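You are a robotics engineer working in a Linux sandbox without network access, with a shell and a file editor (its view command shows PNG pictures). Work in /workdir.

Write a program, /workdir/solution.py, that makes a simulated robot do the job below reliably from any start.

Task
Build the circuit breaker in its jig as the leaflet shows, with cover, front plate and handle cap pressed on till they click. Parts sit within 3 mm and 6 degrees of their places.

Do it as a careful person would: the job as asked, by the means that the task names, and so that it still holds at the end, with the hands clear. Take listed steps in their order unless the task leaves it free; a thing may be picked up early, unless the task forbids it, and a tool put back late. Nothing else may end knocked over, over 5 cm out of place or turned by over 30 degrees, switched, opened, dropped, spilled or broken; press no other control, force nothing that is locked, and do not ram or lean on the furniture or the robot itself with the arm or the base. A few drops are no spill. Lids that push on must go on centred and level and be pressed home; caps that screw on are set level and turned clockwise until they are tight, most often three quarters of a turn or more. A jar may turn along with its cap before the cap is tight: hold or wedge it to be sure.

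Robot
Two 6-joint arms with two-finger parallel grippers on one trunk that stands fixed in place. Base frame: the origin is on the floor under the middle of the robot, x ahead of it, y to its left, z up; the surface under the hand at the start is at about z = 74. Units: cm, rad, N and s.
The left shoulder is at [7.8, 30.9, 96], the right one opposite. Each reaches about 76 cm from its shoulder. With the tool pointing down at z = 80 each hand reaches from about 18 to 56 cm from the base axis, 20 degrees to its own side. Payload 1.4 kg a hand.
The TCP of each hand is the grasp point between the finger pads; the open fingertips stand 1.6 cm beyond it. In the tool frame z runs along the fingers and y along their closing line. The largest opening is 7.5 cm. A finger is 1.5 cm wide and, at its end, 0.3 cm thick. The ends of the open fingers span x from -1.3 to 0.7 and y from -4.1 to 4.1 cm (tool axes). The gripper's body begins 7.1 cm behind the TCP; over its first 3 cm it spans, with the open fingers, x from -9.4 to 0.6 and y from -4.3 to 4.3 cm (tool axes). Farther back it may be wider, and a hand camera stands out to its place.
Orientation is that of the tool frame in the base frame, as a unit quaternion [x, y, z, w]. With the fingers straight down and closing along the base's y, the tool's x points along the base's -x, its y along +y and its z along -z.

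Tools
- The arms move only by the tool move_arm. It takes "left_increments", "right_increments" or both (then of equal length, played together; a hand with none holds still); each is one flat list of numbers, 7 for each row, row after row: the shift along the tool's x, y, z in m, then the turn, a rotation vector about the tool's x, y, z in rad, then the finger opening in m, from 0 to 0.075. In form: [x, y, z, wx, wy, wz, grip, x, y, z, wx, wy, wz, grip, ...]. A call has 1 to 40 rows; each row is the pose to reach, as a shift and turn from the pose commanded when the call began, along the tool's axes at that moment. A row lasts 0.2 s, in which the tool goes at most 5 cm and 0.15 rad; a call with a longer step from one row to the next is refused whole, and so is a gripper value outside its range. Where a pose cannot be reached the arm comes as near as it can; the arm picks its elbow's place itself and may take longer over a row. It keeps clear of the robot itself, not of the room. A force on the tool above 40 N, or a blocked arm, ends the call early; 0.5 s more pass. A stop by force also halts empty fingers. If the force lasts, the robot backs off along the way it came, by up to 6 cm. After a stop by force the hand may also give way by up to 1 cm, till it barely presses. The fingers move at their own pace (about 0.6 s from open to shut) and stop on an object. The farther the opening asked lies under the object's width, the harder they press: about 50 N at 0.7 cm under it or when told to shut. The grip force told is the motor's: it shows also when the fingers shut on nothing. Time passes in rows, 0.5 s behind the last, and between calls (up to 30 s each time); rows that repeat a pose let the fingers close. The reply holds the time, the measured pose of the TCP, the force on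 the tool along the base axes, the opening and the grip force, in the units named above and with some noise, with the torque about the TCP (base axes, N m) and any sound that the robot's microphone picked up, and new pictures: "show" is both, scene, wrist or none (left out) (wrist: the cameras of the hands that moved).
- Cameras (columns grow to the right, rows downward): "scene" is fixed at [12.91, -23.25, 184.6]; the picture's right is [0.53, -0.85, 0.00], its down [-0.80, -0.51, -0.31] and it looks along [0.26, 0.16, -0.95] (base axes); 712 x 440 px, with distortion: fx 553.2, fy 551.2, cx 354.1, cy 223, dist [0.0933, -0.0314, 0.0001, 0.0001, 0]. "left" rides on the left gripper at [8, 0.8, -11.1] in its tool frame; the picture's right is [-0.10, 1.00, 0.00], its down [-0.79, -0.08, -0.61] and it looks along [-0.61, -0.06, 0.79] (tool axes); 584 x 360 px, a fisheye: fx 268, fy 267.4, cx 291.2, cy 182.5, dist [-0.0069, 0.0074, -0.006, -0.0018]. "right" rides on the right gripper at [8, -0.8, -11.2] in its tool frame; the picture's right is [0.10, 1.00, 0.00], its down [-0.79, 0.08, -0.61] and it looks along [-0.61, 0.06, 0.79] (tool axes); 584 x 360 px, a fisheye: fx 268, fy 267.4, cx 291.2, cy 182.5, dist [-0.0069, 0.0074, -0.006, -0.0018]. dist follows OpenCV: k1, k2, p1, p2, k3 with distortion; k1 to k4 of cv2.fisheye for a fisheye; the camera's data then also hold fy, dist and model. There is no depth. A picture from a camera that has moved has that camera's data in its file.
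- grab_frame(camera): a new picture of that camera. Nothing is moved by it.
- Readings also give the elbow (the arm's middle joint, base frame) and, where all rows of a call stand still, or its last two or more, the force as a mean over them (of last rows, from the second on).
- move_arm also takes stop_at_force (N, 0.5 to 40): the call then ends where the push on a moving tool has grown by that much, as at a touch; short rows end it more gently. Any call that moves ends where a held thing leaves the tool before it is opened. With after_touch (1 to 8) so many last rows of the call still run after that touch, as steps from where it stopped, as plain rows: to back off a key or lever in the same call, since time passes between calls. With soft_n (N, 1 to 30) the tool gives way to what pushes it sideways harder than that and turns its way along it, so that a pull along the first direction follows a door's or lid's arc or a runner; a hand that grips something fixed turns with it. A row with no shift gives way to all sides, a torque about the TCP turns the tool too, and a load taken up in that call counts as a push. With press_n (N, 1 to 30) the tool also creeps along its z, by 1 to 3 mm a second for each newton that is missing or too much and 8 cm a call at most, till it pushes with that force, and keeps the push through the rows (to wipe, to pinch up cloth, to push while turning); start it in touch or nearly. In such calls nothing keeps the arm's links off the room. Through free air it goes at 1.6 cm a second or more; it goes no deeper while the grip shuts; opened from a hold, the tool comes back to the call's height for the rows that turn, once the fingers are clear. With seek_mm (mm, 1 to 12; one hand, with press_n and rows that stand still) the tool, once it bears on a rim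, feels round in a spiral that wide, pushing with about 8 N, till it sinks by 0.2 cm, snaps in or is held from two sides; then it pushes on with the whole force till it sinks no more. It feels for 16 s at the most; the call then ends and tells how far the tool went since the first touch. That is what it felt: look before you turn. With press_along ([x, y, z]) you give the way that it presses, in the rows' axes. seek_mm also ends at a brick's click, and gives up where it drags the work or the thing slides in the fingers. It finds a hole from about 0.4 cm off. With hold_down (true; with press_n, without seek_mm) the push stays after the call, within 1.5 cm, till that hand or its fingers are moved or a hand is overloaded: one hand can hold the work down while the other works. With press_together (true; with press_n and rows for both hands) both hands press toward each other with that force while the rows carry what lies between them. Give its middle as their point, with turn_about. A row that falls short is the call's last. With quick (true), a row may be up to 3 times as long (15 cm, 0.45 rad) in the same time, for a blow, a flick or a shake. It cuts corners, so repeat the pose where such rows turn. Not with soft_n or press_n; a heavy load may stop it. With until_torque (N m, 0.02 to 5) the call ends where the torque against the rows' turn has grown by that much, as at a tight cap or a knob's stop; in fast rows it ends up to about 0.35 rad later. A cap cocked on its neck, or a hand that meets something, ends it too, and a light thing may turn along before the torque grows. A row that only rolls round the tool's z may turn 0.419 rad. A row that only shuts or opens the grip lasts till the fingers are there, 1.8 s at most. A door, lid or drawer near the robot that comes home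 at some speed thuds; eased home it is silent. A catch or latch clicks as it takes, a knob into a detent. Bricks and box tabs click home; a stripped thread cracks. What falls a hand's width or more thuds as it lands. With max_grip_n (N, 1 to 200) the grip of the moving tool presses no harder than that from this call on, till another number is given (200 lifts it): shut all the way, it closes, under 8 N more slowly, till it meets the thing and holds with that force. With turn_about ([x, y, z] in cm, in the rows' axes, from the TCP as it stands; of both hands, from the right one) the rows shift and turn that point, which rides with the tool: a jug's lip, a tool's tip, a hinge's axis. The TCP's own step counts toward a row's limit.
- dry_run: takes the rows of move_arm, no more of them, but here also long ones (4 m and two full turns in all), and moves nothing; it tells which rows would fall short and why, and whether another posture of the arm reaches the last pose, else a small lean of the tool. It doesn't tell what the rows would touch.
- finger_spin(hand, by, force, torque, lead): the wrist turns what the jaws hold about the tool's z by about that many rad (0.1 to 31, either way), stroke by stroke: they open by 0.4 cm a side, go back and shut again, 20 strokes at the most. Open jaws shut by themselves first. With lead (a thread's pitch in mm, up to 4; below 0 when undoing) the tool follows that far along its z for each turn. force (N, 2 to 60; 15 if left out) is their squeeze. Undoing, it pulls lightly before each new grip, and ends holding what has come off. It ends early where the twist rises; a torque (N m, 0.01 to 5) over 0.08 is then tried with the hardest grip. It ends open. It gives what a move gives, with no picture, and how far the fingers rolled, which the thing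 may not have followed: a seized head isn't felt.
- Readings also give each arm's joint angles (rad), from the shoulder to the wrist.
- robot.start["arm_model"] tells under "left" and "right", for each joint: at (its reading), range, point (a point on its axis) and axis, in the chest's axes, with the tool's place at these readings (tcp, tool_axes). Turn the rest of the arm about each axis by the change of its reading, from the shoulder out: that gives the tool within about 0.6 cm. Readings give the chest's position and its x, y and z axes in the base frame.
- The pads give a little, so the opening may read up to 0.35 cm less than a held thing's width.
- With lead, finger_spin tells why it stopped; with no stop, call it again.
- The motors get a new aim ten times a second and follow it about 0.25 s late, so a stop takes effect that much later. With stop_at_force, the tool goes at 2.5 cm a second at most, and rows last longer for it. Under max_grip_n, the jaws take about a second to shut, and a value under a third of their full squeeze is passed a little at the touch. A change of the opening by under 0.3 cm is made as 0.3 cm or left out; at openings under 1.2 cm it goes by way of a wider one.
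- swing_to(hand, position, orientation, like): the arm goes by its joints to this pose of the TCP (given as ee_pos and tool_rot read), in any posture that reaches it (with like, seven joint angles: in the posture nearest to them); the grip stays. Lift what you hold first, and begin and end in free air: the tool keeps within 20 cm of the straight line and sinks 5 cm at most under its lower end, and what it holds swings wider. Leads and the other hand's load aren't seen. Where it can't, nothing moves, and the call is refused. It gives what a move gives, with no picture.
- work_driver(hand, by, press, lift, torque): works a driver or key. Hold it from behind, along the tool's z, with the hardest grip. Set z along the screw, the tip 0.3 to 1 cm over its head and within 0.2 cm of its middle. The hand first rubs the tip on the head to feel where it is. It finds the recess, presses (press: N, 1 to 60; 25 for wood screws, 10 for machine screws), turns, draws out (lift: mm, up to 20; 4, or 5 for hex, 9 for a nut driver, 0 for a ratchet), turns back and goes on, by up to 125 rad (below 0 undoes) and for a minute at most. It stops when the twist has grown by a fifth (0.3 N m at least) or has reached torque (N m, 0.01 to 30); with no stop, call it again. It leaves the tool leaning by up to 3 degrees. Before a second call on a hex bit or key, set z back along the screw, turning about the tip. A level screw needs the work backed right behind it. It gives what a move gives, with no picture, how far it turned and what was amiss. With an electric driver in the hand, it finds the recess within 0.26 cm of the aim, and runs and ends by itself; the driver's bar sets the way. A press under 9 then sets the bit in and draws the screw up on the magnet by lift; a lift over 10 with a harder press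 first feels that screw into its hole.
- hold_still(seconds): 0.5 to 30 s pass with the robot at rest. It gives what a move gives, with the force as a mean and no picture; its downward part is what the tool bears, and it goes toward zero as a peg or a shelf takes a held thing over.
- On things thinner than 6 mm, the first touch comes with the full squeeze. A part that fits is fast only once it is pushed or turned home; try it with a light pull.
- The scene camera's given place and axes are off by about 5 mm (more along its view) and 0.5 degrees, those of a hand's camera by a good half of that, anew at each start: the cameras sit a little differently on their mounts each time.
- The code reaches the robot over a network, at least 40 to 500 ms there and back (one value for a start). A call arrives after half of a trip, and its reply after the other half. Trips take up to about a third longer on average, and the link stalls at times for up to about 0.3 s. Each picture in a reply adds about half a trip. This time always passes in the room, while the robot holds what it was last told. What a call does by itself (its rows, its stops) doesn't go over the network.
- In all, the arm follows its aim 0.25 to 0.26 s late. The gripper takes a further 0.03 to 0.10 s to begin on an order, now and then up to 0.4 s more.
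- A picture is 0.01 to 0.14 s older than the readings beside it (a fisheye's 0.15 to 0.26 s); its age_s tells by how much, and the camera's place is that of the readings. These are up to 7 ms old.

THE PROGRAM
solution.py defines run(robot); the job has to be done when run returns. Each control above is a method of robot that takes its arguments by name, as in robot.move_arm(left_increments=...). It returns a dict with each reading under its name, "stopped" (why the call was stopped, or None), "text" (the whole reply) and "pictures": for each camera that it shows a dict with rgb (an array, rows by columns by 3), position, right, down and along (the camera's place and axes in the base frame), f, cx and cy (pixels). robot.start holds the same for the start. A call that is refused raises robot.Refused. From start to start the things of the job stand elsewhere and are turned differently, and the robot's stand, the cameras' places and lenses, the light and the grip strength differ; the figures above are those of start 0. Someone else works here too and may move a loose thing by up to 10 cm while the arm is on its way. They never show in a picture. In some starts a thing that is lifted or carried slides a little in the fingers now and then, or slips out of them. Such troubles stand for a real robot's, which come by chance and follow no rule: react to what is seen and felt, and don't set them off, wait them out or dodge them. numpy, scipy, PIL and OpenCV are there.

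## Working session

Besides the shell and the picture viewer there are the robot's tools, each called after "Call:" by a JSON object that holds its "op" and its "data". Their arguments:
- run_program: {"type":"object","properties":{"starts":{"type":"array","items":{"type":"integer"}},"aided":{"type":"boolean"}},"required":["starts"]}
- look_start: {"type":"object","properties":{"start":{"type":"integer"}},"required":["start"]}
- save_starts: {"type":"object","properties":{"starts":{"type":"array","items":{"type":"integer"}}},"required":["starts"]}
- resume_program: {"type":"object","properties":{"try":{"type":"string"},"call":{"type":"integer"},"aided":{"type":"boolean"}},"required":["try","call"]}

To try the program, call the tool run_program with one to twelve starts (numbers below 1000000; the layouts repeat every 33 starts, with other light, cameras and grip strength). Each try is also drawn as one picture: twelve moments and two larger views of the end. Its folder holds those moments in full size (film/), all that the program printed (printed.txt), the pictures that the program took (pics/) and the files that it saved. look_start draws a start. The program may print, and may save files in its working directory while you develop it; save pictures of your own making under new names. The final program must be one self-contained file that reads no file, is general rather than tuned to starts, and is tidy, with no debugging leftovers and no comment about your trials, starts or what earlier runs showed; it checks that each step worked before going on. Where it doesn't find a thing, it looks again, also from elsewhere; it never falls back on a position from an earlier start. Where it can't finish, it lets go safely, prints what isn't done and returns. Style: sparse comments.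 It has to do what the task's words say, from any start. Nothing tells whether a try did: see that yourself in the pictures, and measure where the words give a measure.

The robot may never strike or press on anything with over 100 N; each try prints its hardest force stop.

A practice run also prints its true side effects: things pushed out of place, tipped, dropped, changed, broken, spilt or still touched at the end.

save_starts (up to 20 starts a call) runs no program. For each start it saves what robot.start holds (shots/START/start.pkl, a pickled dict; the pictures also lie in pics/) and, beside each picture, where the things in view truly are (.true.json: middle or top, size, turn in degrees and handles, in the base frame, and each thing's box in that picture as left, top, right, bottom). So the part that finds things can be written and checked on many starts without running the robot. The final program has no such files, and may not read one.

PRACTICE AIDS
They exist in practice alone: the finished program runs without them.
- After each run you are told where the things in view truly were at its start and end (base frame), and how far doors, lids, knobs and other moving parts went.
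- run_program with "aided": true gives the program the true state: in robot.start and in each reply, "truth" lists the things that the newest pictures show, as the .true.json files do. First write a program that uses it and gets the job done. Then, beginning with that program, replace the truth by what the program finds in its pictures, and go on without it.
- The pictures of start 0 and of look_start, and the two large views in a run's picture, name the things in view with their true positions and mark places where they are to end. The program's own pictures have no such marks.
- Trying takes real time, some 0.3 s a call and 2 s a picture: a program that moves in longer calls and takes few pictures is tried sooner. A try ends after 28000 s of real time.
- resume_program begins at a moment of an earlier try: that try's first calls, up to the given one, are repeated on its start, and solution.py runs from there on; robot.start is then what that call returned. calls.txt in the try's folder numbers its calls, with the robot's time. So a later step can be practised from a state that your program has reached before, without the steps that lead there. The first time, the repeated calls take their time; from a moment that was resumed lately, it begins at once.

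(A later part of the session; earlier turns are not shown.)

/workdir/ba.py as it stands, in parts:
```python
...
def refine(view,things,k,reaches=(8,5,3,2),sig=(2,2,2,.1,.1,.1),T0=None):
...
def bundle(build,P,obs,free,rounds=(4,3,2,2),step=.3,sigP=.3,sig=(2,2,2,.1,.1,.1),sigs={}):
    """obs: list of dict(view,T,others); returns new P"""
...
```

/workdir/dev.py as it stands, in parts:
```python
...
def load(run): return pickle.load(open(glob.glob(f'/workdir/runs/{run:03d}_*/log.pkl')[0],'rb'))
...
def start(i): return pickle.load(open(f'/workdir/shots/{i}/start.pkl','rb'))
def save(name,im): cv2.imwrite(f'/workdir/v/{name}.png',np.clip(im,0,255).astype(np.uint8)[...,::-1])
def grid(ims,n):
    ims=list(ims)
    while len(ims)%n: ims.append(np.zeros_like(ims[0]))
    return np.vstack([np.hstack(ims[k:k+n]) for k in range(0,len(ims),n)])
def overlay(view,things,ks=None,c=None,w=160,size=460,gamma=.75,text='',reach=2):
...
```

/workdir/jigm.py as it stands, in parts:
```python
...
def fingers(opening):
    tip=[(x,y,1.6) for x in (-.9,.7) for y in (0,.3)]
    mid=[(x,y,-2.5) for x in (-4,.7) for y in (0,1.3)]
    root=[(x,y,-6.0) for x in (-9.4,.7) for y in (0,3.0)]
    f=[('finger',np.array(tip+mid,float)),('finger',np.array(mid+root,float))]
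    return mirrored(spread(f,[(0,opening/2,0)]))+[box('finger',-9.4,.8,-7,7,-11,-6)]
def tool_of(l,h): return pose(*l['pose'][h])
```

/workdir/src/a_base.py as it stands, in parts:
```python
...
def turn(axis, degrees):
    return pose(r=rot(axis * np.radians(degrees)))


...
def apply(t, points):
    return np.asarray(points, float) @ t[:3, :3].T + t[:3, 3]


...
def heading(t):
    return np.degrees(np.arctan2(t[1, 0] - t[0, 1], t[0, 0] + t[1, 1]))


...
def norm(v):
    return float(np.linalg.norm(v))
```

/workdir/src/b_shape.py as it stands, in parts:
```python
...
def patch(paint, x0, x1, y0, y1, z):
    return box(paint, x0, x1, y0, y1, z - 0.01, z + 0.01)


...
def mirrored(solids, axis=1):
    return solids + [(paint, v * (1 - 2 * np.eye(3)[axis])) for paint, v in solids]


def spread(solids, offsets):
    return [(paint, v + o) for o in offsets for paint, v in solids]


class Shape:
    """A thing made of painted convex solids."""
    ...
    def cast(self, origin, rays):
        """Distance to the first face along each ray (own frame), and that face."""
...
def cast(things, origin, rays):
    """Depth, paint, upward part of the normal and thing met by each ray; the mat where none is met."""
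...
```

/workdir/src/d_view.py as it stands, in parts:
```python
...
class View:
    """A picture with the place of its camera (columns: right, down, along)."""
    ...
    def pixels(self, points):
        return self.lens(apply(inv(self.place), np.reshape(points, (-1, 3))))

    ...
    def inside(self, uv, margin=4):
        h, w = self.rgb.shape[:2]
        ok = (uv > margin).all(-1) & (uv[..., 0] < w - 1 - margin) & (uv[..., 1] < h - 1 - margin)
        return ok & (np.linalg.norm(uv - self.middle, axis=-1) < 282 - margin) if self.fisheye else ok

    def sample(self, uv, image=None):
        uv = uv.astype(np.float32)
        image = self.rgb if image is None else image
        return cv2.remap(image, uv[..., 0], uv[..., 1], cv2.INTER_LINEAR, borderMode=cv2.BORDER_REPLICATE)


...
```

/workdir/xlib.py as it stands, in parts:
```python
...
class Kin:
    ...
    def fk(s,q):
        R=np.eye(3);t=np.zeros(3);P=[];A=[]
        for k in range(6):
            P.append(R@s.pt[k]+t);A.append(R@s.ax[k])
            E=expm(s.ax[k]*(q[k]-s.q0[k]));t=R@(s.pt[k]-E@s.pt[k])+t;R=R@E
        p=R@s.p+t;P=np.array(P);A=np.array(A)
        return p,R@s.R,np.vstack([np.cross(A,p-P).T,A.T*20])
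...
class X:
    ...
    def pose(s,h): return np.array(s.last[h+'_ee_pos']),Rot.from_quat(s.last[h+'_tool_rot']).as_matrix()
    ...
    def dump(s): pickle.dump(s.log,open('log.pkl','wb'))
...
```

```bash
cd /workdir
cat >> src/d_view.py <<'E'

def hues(rgb):
    v = np.log(np.maximum(rgb, 0) + 12)
    return np.stack([(v[..., 0] - v[..., 1]) / 0.13, (v[..., 2] - v[..., 1]) / 0.14, v[..., 1] / 0.28], -1)


HUES = hues(TONES)


def misfit(seen, paint, side):
    return np.log1p(np.minimum(((seen - HUES[paint, side]) ** 2).sum(-1), 30) / 2)


def search(view, shape, poses, reach, hidden=(), cells=22):
    """Slides the shape's likeness over the picture. Gives (share explained, pose) for each pose, best first."""
    eye, centre = view.place[:3, 3], apply(poses[0], shape.centre)
    far = norm(centre - eye)
    ahead = (centre - eye) / far
    right = np.cross(ahead, view.place[:3, 1])
    right /= norm(right)
    axes = np.array([right, np.cross(ahead, right), ahead])
    cell = max(shape.radius / cells, far / view.focal[0])
    half, slack = int(shape.radius / cell) + 4, int(reach / cell) + 1
    u, v = np.meshgrid(*[np.arange(-half - slack, half + slack + 1) * cell] * 2)
    rays = np.stack([u, v, np.full_like(u, far)], -1) @ axes
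    rays /= np.linalg.norm(rays, axis=2, keepdims=True)
    uv = view.pixels(eye + rays).reshape(*u.shape, 2)
    seen = hues(view.sample(uv))
    valid = view.inside(uv) & (cast(hidden, eye, rays.reshape(-1, 3))[0] > far).reshape(u.shape)
    as_mat = np.minimum(misfit(seen, 0, 0), misfit(seen + (0, 0, 1.2), 0, 0))
    other = np.minimum(as_mat, 1.6)
    gains, found, size = {}, [], 2 * half + 1
    middle = rays[slack:-slack, slack:-slack].reshape(-1, 3)
    for t in poses:
        _, paint, normal, which = cast([(shape, t)], eye, middle)
        code = np.where(which == 0, paint * 2 + (normal[:, 2] < 0.5), -1).reshape(size, size)
        body = (code >= 0).astype(np.uint8)
        rim = cv2.dilate(body, np.ones((5, 5), np.uint8)) - body
        total = cv2.matchTemplate(((0.8 - other) * valid * 0.5).astype(np.float32), rim.astype(np.float32), cv2.TM_CCORR)
        for c in np.unique(code[code >= 0]):
            if c not in gains:
                gains[c] = ((other - misfit(seen, c // 2, c % 2)) * valid).astype(np.float32)
            total += cv2.matchTemplate(gains[c], (code == c).astype(np.float32), cv2.TM_CCORR)
        row, col = np.unravel_index(total.argmax(), total.shape)
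        ray = rays[row + half, col + half]
        swing = pose(eye) @ pose(r=rot(np.cross(ahead, ray))) @ pose(-eye)
        found.append((total[row, col] / max(body.sum(), 1), swing @ t))
    return sorted(found, key=lambda f: -f[0])

E
cat > partm.py <<'E'
from ba import *
def G(p): return type('P',(),p)
def lug(g,x0,x1,out):
    xc=(x0+x1)/2
    return [box('steel',x0,x1,-g.ly,g.ly,g.sz,g.lz),peg('grey',(xc,0,g.lz),g.sr,g.st-g.lz,sides=10),peg('hole',(xc,0,g.st-.01),g.hr,.02,sides=6),peg('hole',((x1 if out>0 else x0)-.01,0,g.wz),g.wr,.02,axis=0,sides=10)]
def fixed(p):
    g=G(p)
    return [box('copper',g.x0,g.x1,-g.sy,g.sy,0,g.sz),box('steel',g.p0,g.p1,-g.py,g.py,g.sz,g.pz)]+lug(g,g.l0,g.l1,1)
def split(p):
    g=G(p)
    return mirrored([box('red',g.x0,g.x1,g.ci,g.hy,0,g.h),box('steel',g.f,g.nx,g.ny,g.ci,g.t-.1,g.t),box('stack',g.f,g.nx,g.ny,g.ci,g.lo,g.t-.1)])+[box('red',g.b,g.x1,-g.ci,g.ci,0,g.h),box('steel',g.nx,g.b,-g.ci,g.ci,g.t-.1,g.t),box('stack',g.nx,g.b,-g.ci,g.ci,g.lo,g.t-.1)]
def trip(p):
    g=G(p)
    return mirrored([box('brown',g.b0,g.b1,g.wi,g.hy,0,g.h)])+[box('steel',g.b0,g.b1,-g.wi,g.wi,g.h-g.tt,g.h),peg('blue',(g.dx,0,g.h),g.dr,g.dh,sides=10),box('brown',g.b1-.2,g.b1,-g.wi,g.wi,0,g.sill),box('copper',g.x0,g.b0+.3,-g.sy,g.sy,0,g.sz)]+lug(g,g.l0,g.l1,-1)
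def cross(p):
    g=G(p)
    pole=[box('cream',g.x0,g.x1,-g.by,g.by,g.z0,g.h),patch('copper',g.t0,g.t1,-g.ty,g.ty,g.h),('copper',np.array([(x,y,z+d) for x,z in ((g.x1,g.a0),(g.tip,g.a1)) for y in (-g.ay,g.ay) for d in (0,-g.at)]))]
    return spread(pole,[(0,k*g.pitch,0) for k in (-1,0,1)])+[box('cream',g.s0,g.s1,-g.hy,g.hy,g.sz0,g.sz1)]
def toggle(p):
    g=G(p)
    return mirrored([box('mirror',g.x0,g.n0,g.wi,g.hy,0,g.h),box('mirror',g.n1,g.x1,g.wi,g.hy,0,g.h),box('mirror',g.n0,g.n1,g.wi,g.hy,g.nz,g.h),box('hole',g.s0,g.s1,g.si,g.so,g.sz-.6,g.sz)])+\
      [box('mirror',g.l0,g.l1,-g.ly,g.ly,g.h-.5,g.top),box('steel',g.k0,g.k1,-g.ky,g.ky,g.kz-.3,g.kz),box('brass',g.p0-.15,g.p0+.15,-g.wi,g.wi,g.pz-.3,g.pz),box('brass',g.p1-.15,g.p1+.15,-g.wi,g.wi,g.pz-.3,g.pz)]
def block(paint):
    return lambda p:[box(paint,-p['x'],p['x'],-p['y'],p['y'],0,p['z'])]
def plate(p):
    g=G(p)
    return mirrored([box('slate',g.x0,g.x1,g.wy,g.hy,0,g.h)])+[box('slate',g.x0,g.w0,-g.wy,g.wy,0,g.h),box('slate',g.w1,g.x1,-g.wy,g.wy,0,g.h),patch('orange',g.o0,g.o1,-g.oy,g.oy,g.h)]
def cover(p):
    g=G(p)
    s=[box('white',-g.hx,g.p0,-g.hy,g.hy,g.z0,g.h),box('white',g.p1,g.hx,-g.hy,g.hy,g.z0,g.h),box('black',g.e0,g.i0,-g.ey,g.ey,g.h,g.top),box('black',g.i1,g.e1,-g.ey,g.ey,g.h,g.top),patch('orange',g.o0,g.o1,g.oa,g.ob,g.h)]
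    s+=mirrored([box('white',g.p0,g.p1,g.po,g.hy,g.z0,g.h),box('white',g.p0,g.p1,g.iy,g.pi,g.z0,g.h),box('grey',g.p0,g.p1,g.pi,g.po,g.pz-.1,g.pz),box('black',g.i0,g.i1,g.iy,g.ey,g.h,g.top)])
    s+=spread([patch('hole',-g.vw,g.vw,-g.vy,g.vy,g.h)],[(g.v0+k*g.vd,j*g.pitch,0) for k in range(4) for j in (-1,0,1)])
    return s
def blade(p):
    g=G(p)
    return [box('grey',g.x0,g.x1,-g.bt,g.bt,0,g.h),box('grey',g.x1,g.x2,-g.t,g.t,0,g.h)]
def rack(p):
    g=G(p);s=[box('blue',-g.rx,g.rx,-g.ry,g.ry,0,g.rz)]+mirrored([peg('steel',(g.bx,0,g.rz),.67,.08,sides=12),peg('hole',(g.bx,0,g.rz),.48,.54,sides=6)],0)
    one=[(c,apply(turn(EZ,90),v)+(0,0,g.rz)) for c,v in blade(p)]+mirrored([box('blue',g.ci,g.co,g.c0,g.c1,g.rz,g.cz)],0)
    return s+spread(one,[(k*2.6,0,0) for k in (-1.5,-.5,.5,1.5)])
LUG=dict(ly=1,sz=.3,lz=3.2,sr=.55,st=3.4,hr=.28,wz=1.6,wr=.65,sy=.9)
M=dict(
 fixed=(fixed,dict(LUG,x0=-2.75,x1=2.75,p0=-2.65,p1=-2.05,py=.3,pz=.45,l0=1.15,l1=2.75),('x0','x1')),
 split=(split,dict(x0=-1.3,x1=1.3,ci=1.35,hy=1.5,h=4.,f=-1.29,nx=-.1,ny=.6,t=3.95,lo=.5,b=1.15),('x1','hy','h','lo')),
 trip=(trip,dict(LUG,b0=-.55,b1=2.45,wi=1.33,hy=1.5,h=4.2,tt=.2,dx=1.3,dr=.5,dh=.2,sill=1.2,x0=-2.45,l0=-2.45,l1=-.85),('b1','l0')),
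 cross=(cross,dict(x0=-2.65,x1=-.65,by=1.,z0=0,h=2.6,t0=-2.4,t1=-.8,ty=.28,a0=1.3,a1=.7,tip=2.65,ay=.3,at=.5,pitch=3.4,s0=-2.2,s1=-1.1,hy=4.9,sz0=.5,sz1=1.6),('x0','pitch','z0')),
 toggle=(toggle,dict(x0=-2.1,x1=2.1,n0=-.7,n1=.7,nz=2.,wi=1.3,hy=1.5,h=4.6,s0=-1.7,s1=1.7,si=.45,so=1.1,sz=4.3,l0=-.3,l1=.3,ly=.3,top=7.5,k0=-1.9,k1=1.9,ky=.4,kz=4.6,p0=-1.8,p1=1.8,pz=4.2),('hy','top','x0')),
 shunt=(block('blue'),dict(x=1.5,y=1.1,z=2.2),('x',)),alarm=(block('yellow'),dict(x=1.5,y=1.1,z=2.2),('x',)),
 cap=(block('red'),dict(x=1.,y=1.,z=1.2),('y',)),
 plate=(plate,dict(x0=-2.8,x1=2.8,hy=5.1,h=.9,wy=1.7,w0=-1.9,w1=1.9,o0=-2.75,o1=-2.15,oy=5.),('x0','hy')),
 cover=(cover,dict(hx=6.5,hy=5.25,z0=.6,h=3.8,p0=-1.6,p1=1.6,po=4.6,pi=2.2,pz=2.4,e0=-1.7,e1=1.7,ey=1.5,i0=-1.1,i1=1.1,iy=.6,top=5.3,o0=-5.9,o1=-3.6,oa=1.5,ob=4.7,vw=.12,vy=1.1,v0=3.6,vd=.65,pitch=3.4),('hy','z0')),
 rack=(rack,dict(rx=6.6,ry=2.2,rz=.5,bx=5.7,x0=-2.75,x1=-2.15,x2=2.75,bt=.25,t=.13,h=5.6,ci=.2,co=.5,c0=-1.6,c1=1.6,cz=2.),('rz',)),
)
E
cat > fitpart.py <<'E'
from partm import *
from xlib import Kin
import json
st=start(37);L=load(8);F=Shape(fingers(7.5))
OFF=dict(right=[-0.77,0.94,-1.5,2.08,-0.59,-2.04],left=[2.11,-3.17,5.66,-6.15,2.15,-1.84])
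POS=dict(trip=[(49.9,-28.2,28)],shunt=[(57.9,-30.4,60)],alarm=[(53.7,-44.8,144)],plate=[(30.5,-39.5,None)],cover=[(38.5,-23,None)],fixed=[(32.7,38,149),(57,39.4,-152)],split=[(45.6,38.3,177)],rack=[(45,29,-90)],cap=[(29.5,30,None)],cross=[(33.7,21,-8)],toggle=[(44.6,13.6,72)])
def gather(n,P):
    sh=Shape(M[n][0](P),.2);obs=[]
    for l in L:
        if l['tag']!=n: continue
        h=list(l['pictures'])[0];v=View(pic(l));K=Kin(st,h);tool=tool_of(l,h);q=l['q'][h]
        D=pose(*K.fk(q+np.radians(OFF[h]))[:2])@inv(pose(*K.fk(q)[:2]));v.place=D@v.told
        x,y,yaw=min(POS[n],key=lambda p:norm(tool[:2,3]-p[:2]))
        Ts=[pose((x,y,74))@turn(EZ,a) for a in ([yaw+90] if yaw is not None else range(0,360,8))]
        oth=[(F,D@tool)];s,T=search(v,sh,Ts,2.5,oth)[0]
        T0=pose(T[:3,3],turn(EZ,heading(T))[:3,:3])
        T,sc=refine(v,[(sh,T0)]+oth,0,(6,5,4,3),sig=(1,1,1,.02,.02,.1))
        obs.append(dict(view=v,T=T,T0=T0,sig=(1,1,1,.02,.02,.1),others=oth,h=h,q=q,tool=tool,s=s,world=Ts[0] if yaw is not None else None))
    print(n,[round(float(o['s']),2) for o in obs],[int(heading(o['T'])) for o in obs])
    return obs
def run(n,rounds=(5,4,3,3,2,2)):
    b,P,fix=M[n];obs=gather(n,P)
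    P=bundle(b,P,obs,[k for k in P if k not in fix],rounds=rounds,step=.15,sigP=.2)
    for o in obs:o.pop('ol')
    pickle.dump((P,obs),open(f'/workdir/fit_{n}.pkl','wb'))
    sh=Shape(b(P),.2)
    return [overlay(o['view'],[(sh,o['T'])]+o['others'],[0],w=sh.radius*2.1*268/norm(apply(o['T'],sh.centre)-o['view'].place[:3,3]),size=370) for o in [obs[int(k)] for k in np.linspace(0,len(obs)-1,5)]]
if __name__=='__main__':
    save('a',grid([i for n in sys.argv[1:] for i in run(n)],5))
E
python3 fitpart.py fixed split trip cross | grep -v "reach [345]"
```

```text
fixed [0.97, 1.05, 0.79, 1.02, 0.71, 0.71, 0.76, 0.81, 0.7, 0.88, 1.02, 0.55, 0.7, 0.87, 0.83, 0.79] [-121, -121, -121, -120, -119, -121, -118, -121, -122, -120, -63, -60, -62, -63, -61, -62]
reach 2 median 0.232 inl 0.83
reach 2 median 0.224 inl 0.83
ly=0.96, sz=0.34, lz=3.13, sr=0.26, st=3.28, hr=0.28, wz=1.36, wr=0.70, sy=1.01, p0=-2.47, p1=-1.85, py=0.37, pz=0.51, l0=1.32, l1=2.74
split [0.3, 0.36, 0.37, 0.5, 0.63, 0.67, 0.45, 0.72, 0.39, 0.75] [-92, -93, -92, -93, -94, -93, -92, -93, -93, -93]
reach 2 median 0.167 inl 0.89
reach 2 median 0.165 inl 0.89
x0=-1.22, ci=1.28, f=-1.08, nx=-0.00, ny=0.65, t=3.98, b=1.29
trip [1.09, 1.12, 0.39, 0.74, 0.92, 1.04, 0.83, 0.99] [117, 117, 117, 116, 115, 117, 117, 117]
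reach 2 median 0.192 inl 0.73
reach 2 median 0.193 inl 0.74
ly=1.00, sz=0.40, lz=3.20, sr=0.27, st=3.34, hr=0.30, wz=1.41?, wr=0.71, sy=1.03, b0=-0.38, wi=1.32, hy=1.56, h=4.16, tt=0.14, dx=1.35, dr=0.54, dh=0.06, sill=1.06?, x0=-2.46, l1=-0.96
cross [0.78, 0.95, 0.88, 1.1, 0.85, 0.95, 0.71, 0.83, 0.82, 0.8] [80, 81, 81, 81, 81, 81, 81, 81, 80, 81]
reach 2 median 0.287 inl 0.88
reach 2 median 0.289 inl 0.88
x1=-0.68, by=1.08, h=2.47, t0=-2.36, t1=-0.66, ty=0.34, a0=1.19?, a1=1.13?, tip=2.64, ay=0.40, at=0.71, s0=-2.29, s1=-1.05, hy=4.88, sz0=0.67?, sz1=1.30
```

View /workdir/v/a.png

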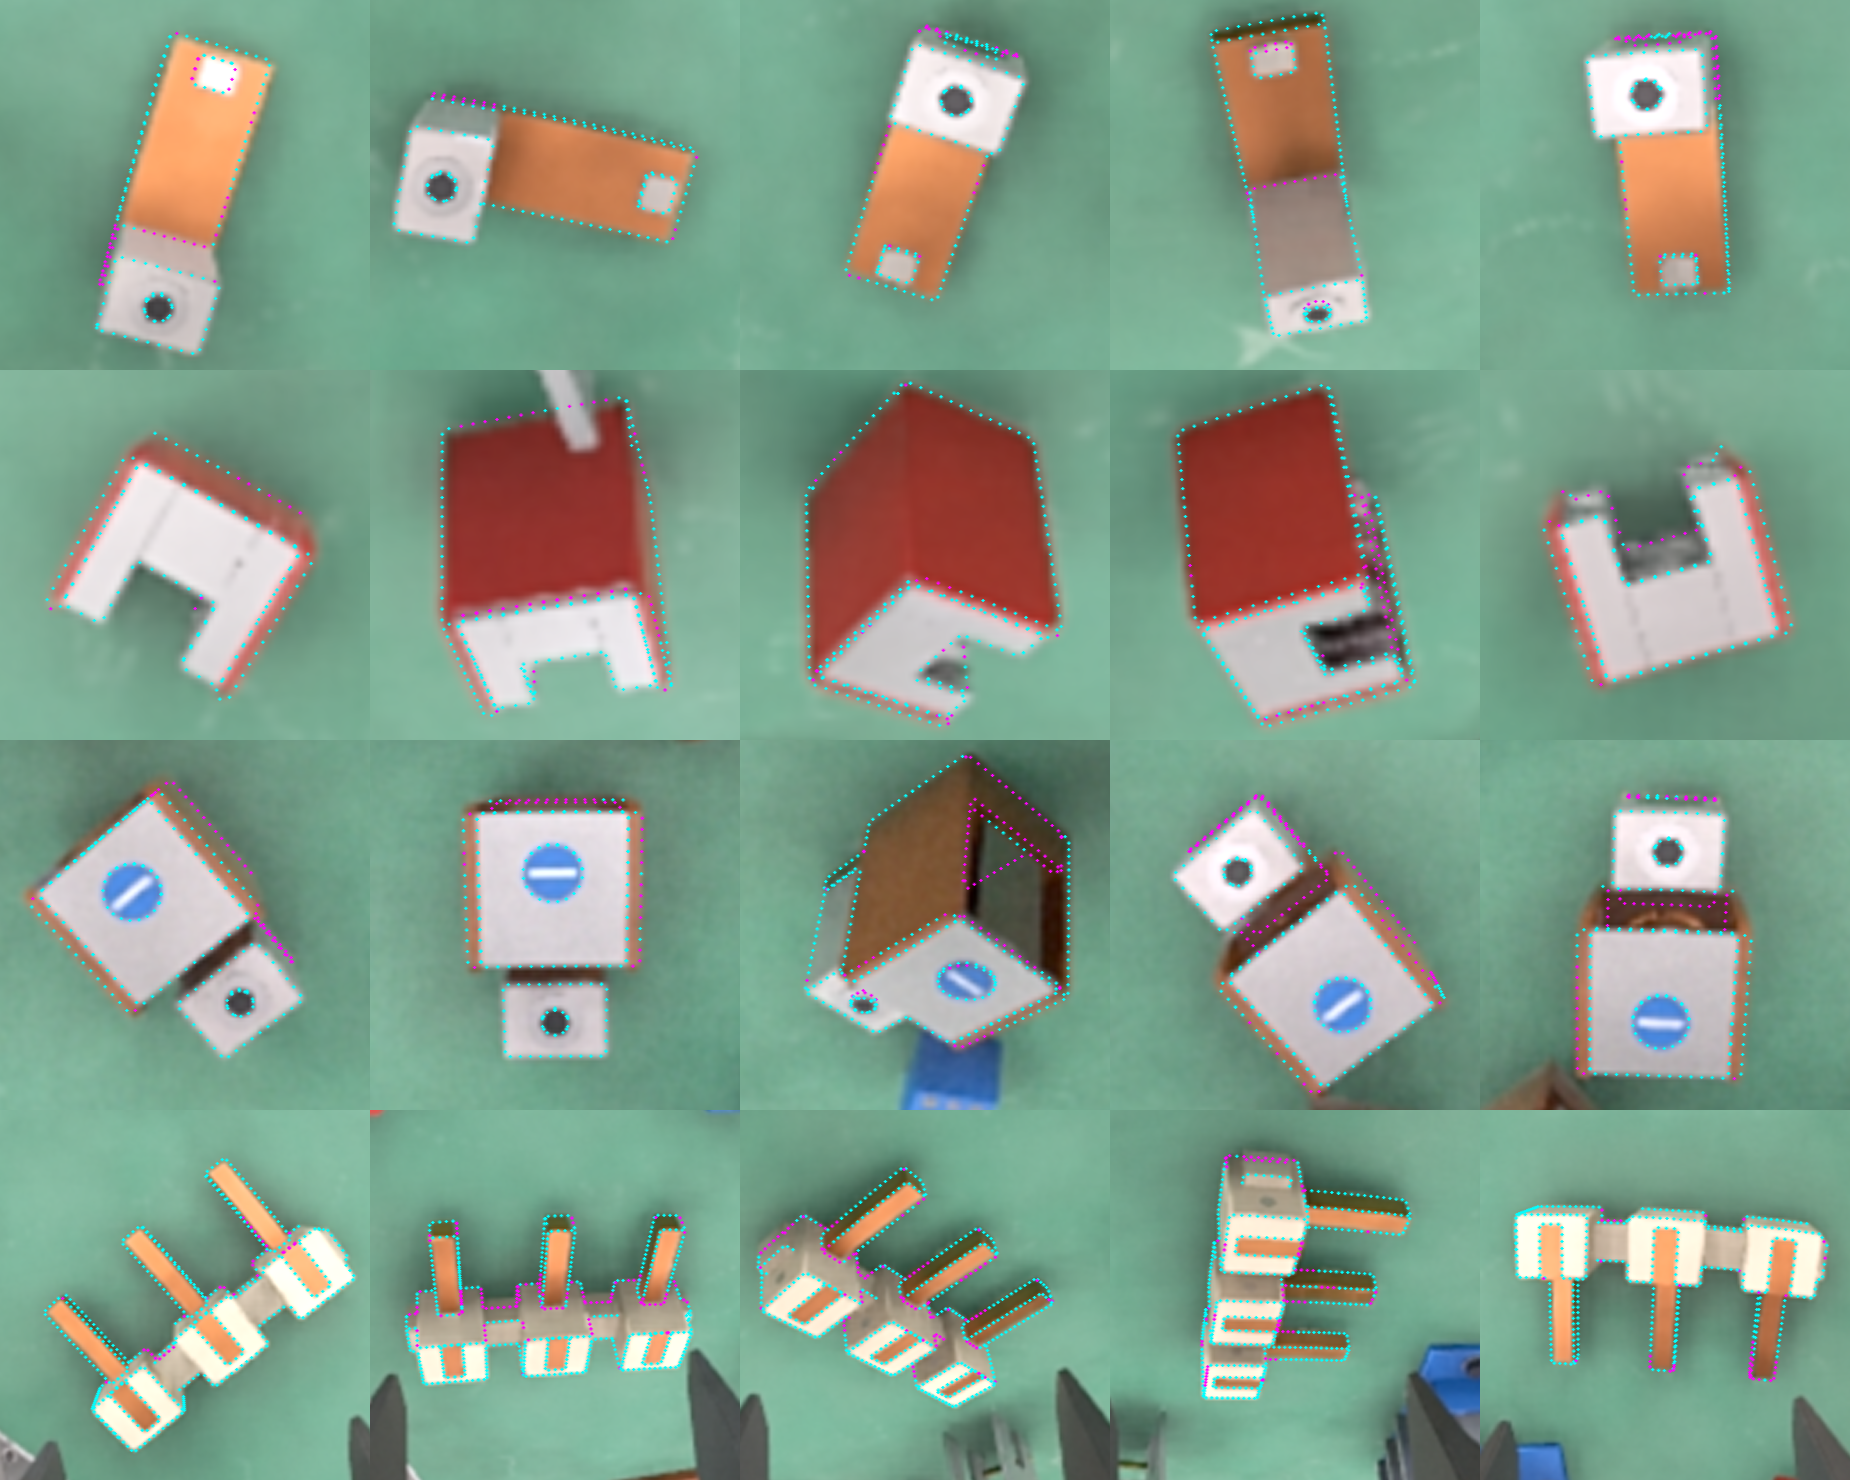

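```bash
cd /workdir && ls -la && wc -l src/*.py *.py
```

```text
total 212148
drwxr-xr-x  8 agent agent      4096 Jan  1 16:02 .
drwxr-xr-x 22 root  root       4096 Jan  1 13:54 ..
-rw-r--r--  1 agent agent      4277 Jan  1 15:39 ba.py
-rw-r--r--  1 agent agent       538 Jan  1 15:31 crops.py
-rw-r--r--  1 agent agent      1548 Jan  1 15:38 dev.py
-rw-r--r--  1 agent agent  25251784 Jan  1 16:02 fit_cross.pkl
-rw-r--r--  1 agent agent  40400163 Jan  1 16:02 fit_fixed.pkl
-rw-r--r--  1 agent agent  25251565 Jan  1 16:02 fit_split.pkl
-rw-r--r--  1 agent agent  20202421 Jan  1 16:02 fit_trip.pkl
-rw-r--r--  1 agent agent      1884 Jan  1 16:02 fitpart.py
-rw-r--r--  1 agent agent      2156 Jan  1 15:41 fkfit.py
-rw-r--r--  1 agent agent      1592 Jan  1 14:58 geo.py
-rw-r--r--  1 agent agent 106023158 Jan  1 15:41 jigfit.pkl
-rw-r--r--  1 agent agent      2042 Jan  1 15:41 jigm.py
-rw-r--r--  1 agent agent      4593 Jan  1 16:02 partm.py
drwxr-xr-x  2 agent agent      4096 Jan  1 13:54 pics
drwxr-xr-x  8 agent agent      4096 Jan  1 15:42 runs
drwxr-xr-x 42 agent agent      4096 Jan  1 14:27 shots
-rw-r--r--  1 agent agent      5141 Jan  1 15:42 solution.py
drwxr-xr-x  2 agent agent      4096 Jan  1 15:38 src
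drwxr-xr-x  3 agent agent      4096 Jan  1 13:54 start0
-rw-r--r--  1 agent agent       805 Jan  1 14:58 stats1.py
drwxr-xr-x  2 agent agent      4096 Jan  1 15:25 v
-rw-r--r--  1 agent agent      4030 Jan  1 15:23 xlib.py
   79 src/a_base.py
  118 src/b_shape.py
  158 src/d_view.py
   67 ba.py
   11 crops.py
   26 dev.py
   29 fitpart.py
   36 fkfit.py
   29 geo.py
   24 jigm.py
   53 partm.py
   98 solution.py
   13 stats1.py
   78 xlib.py
  819 total
```

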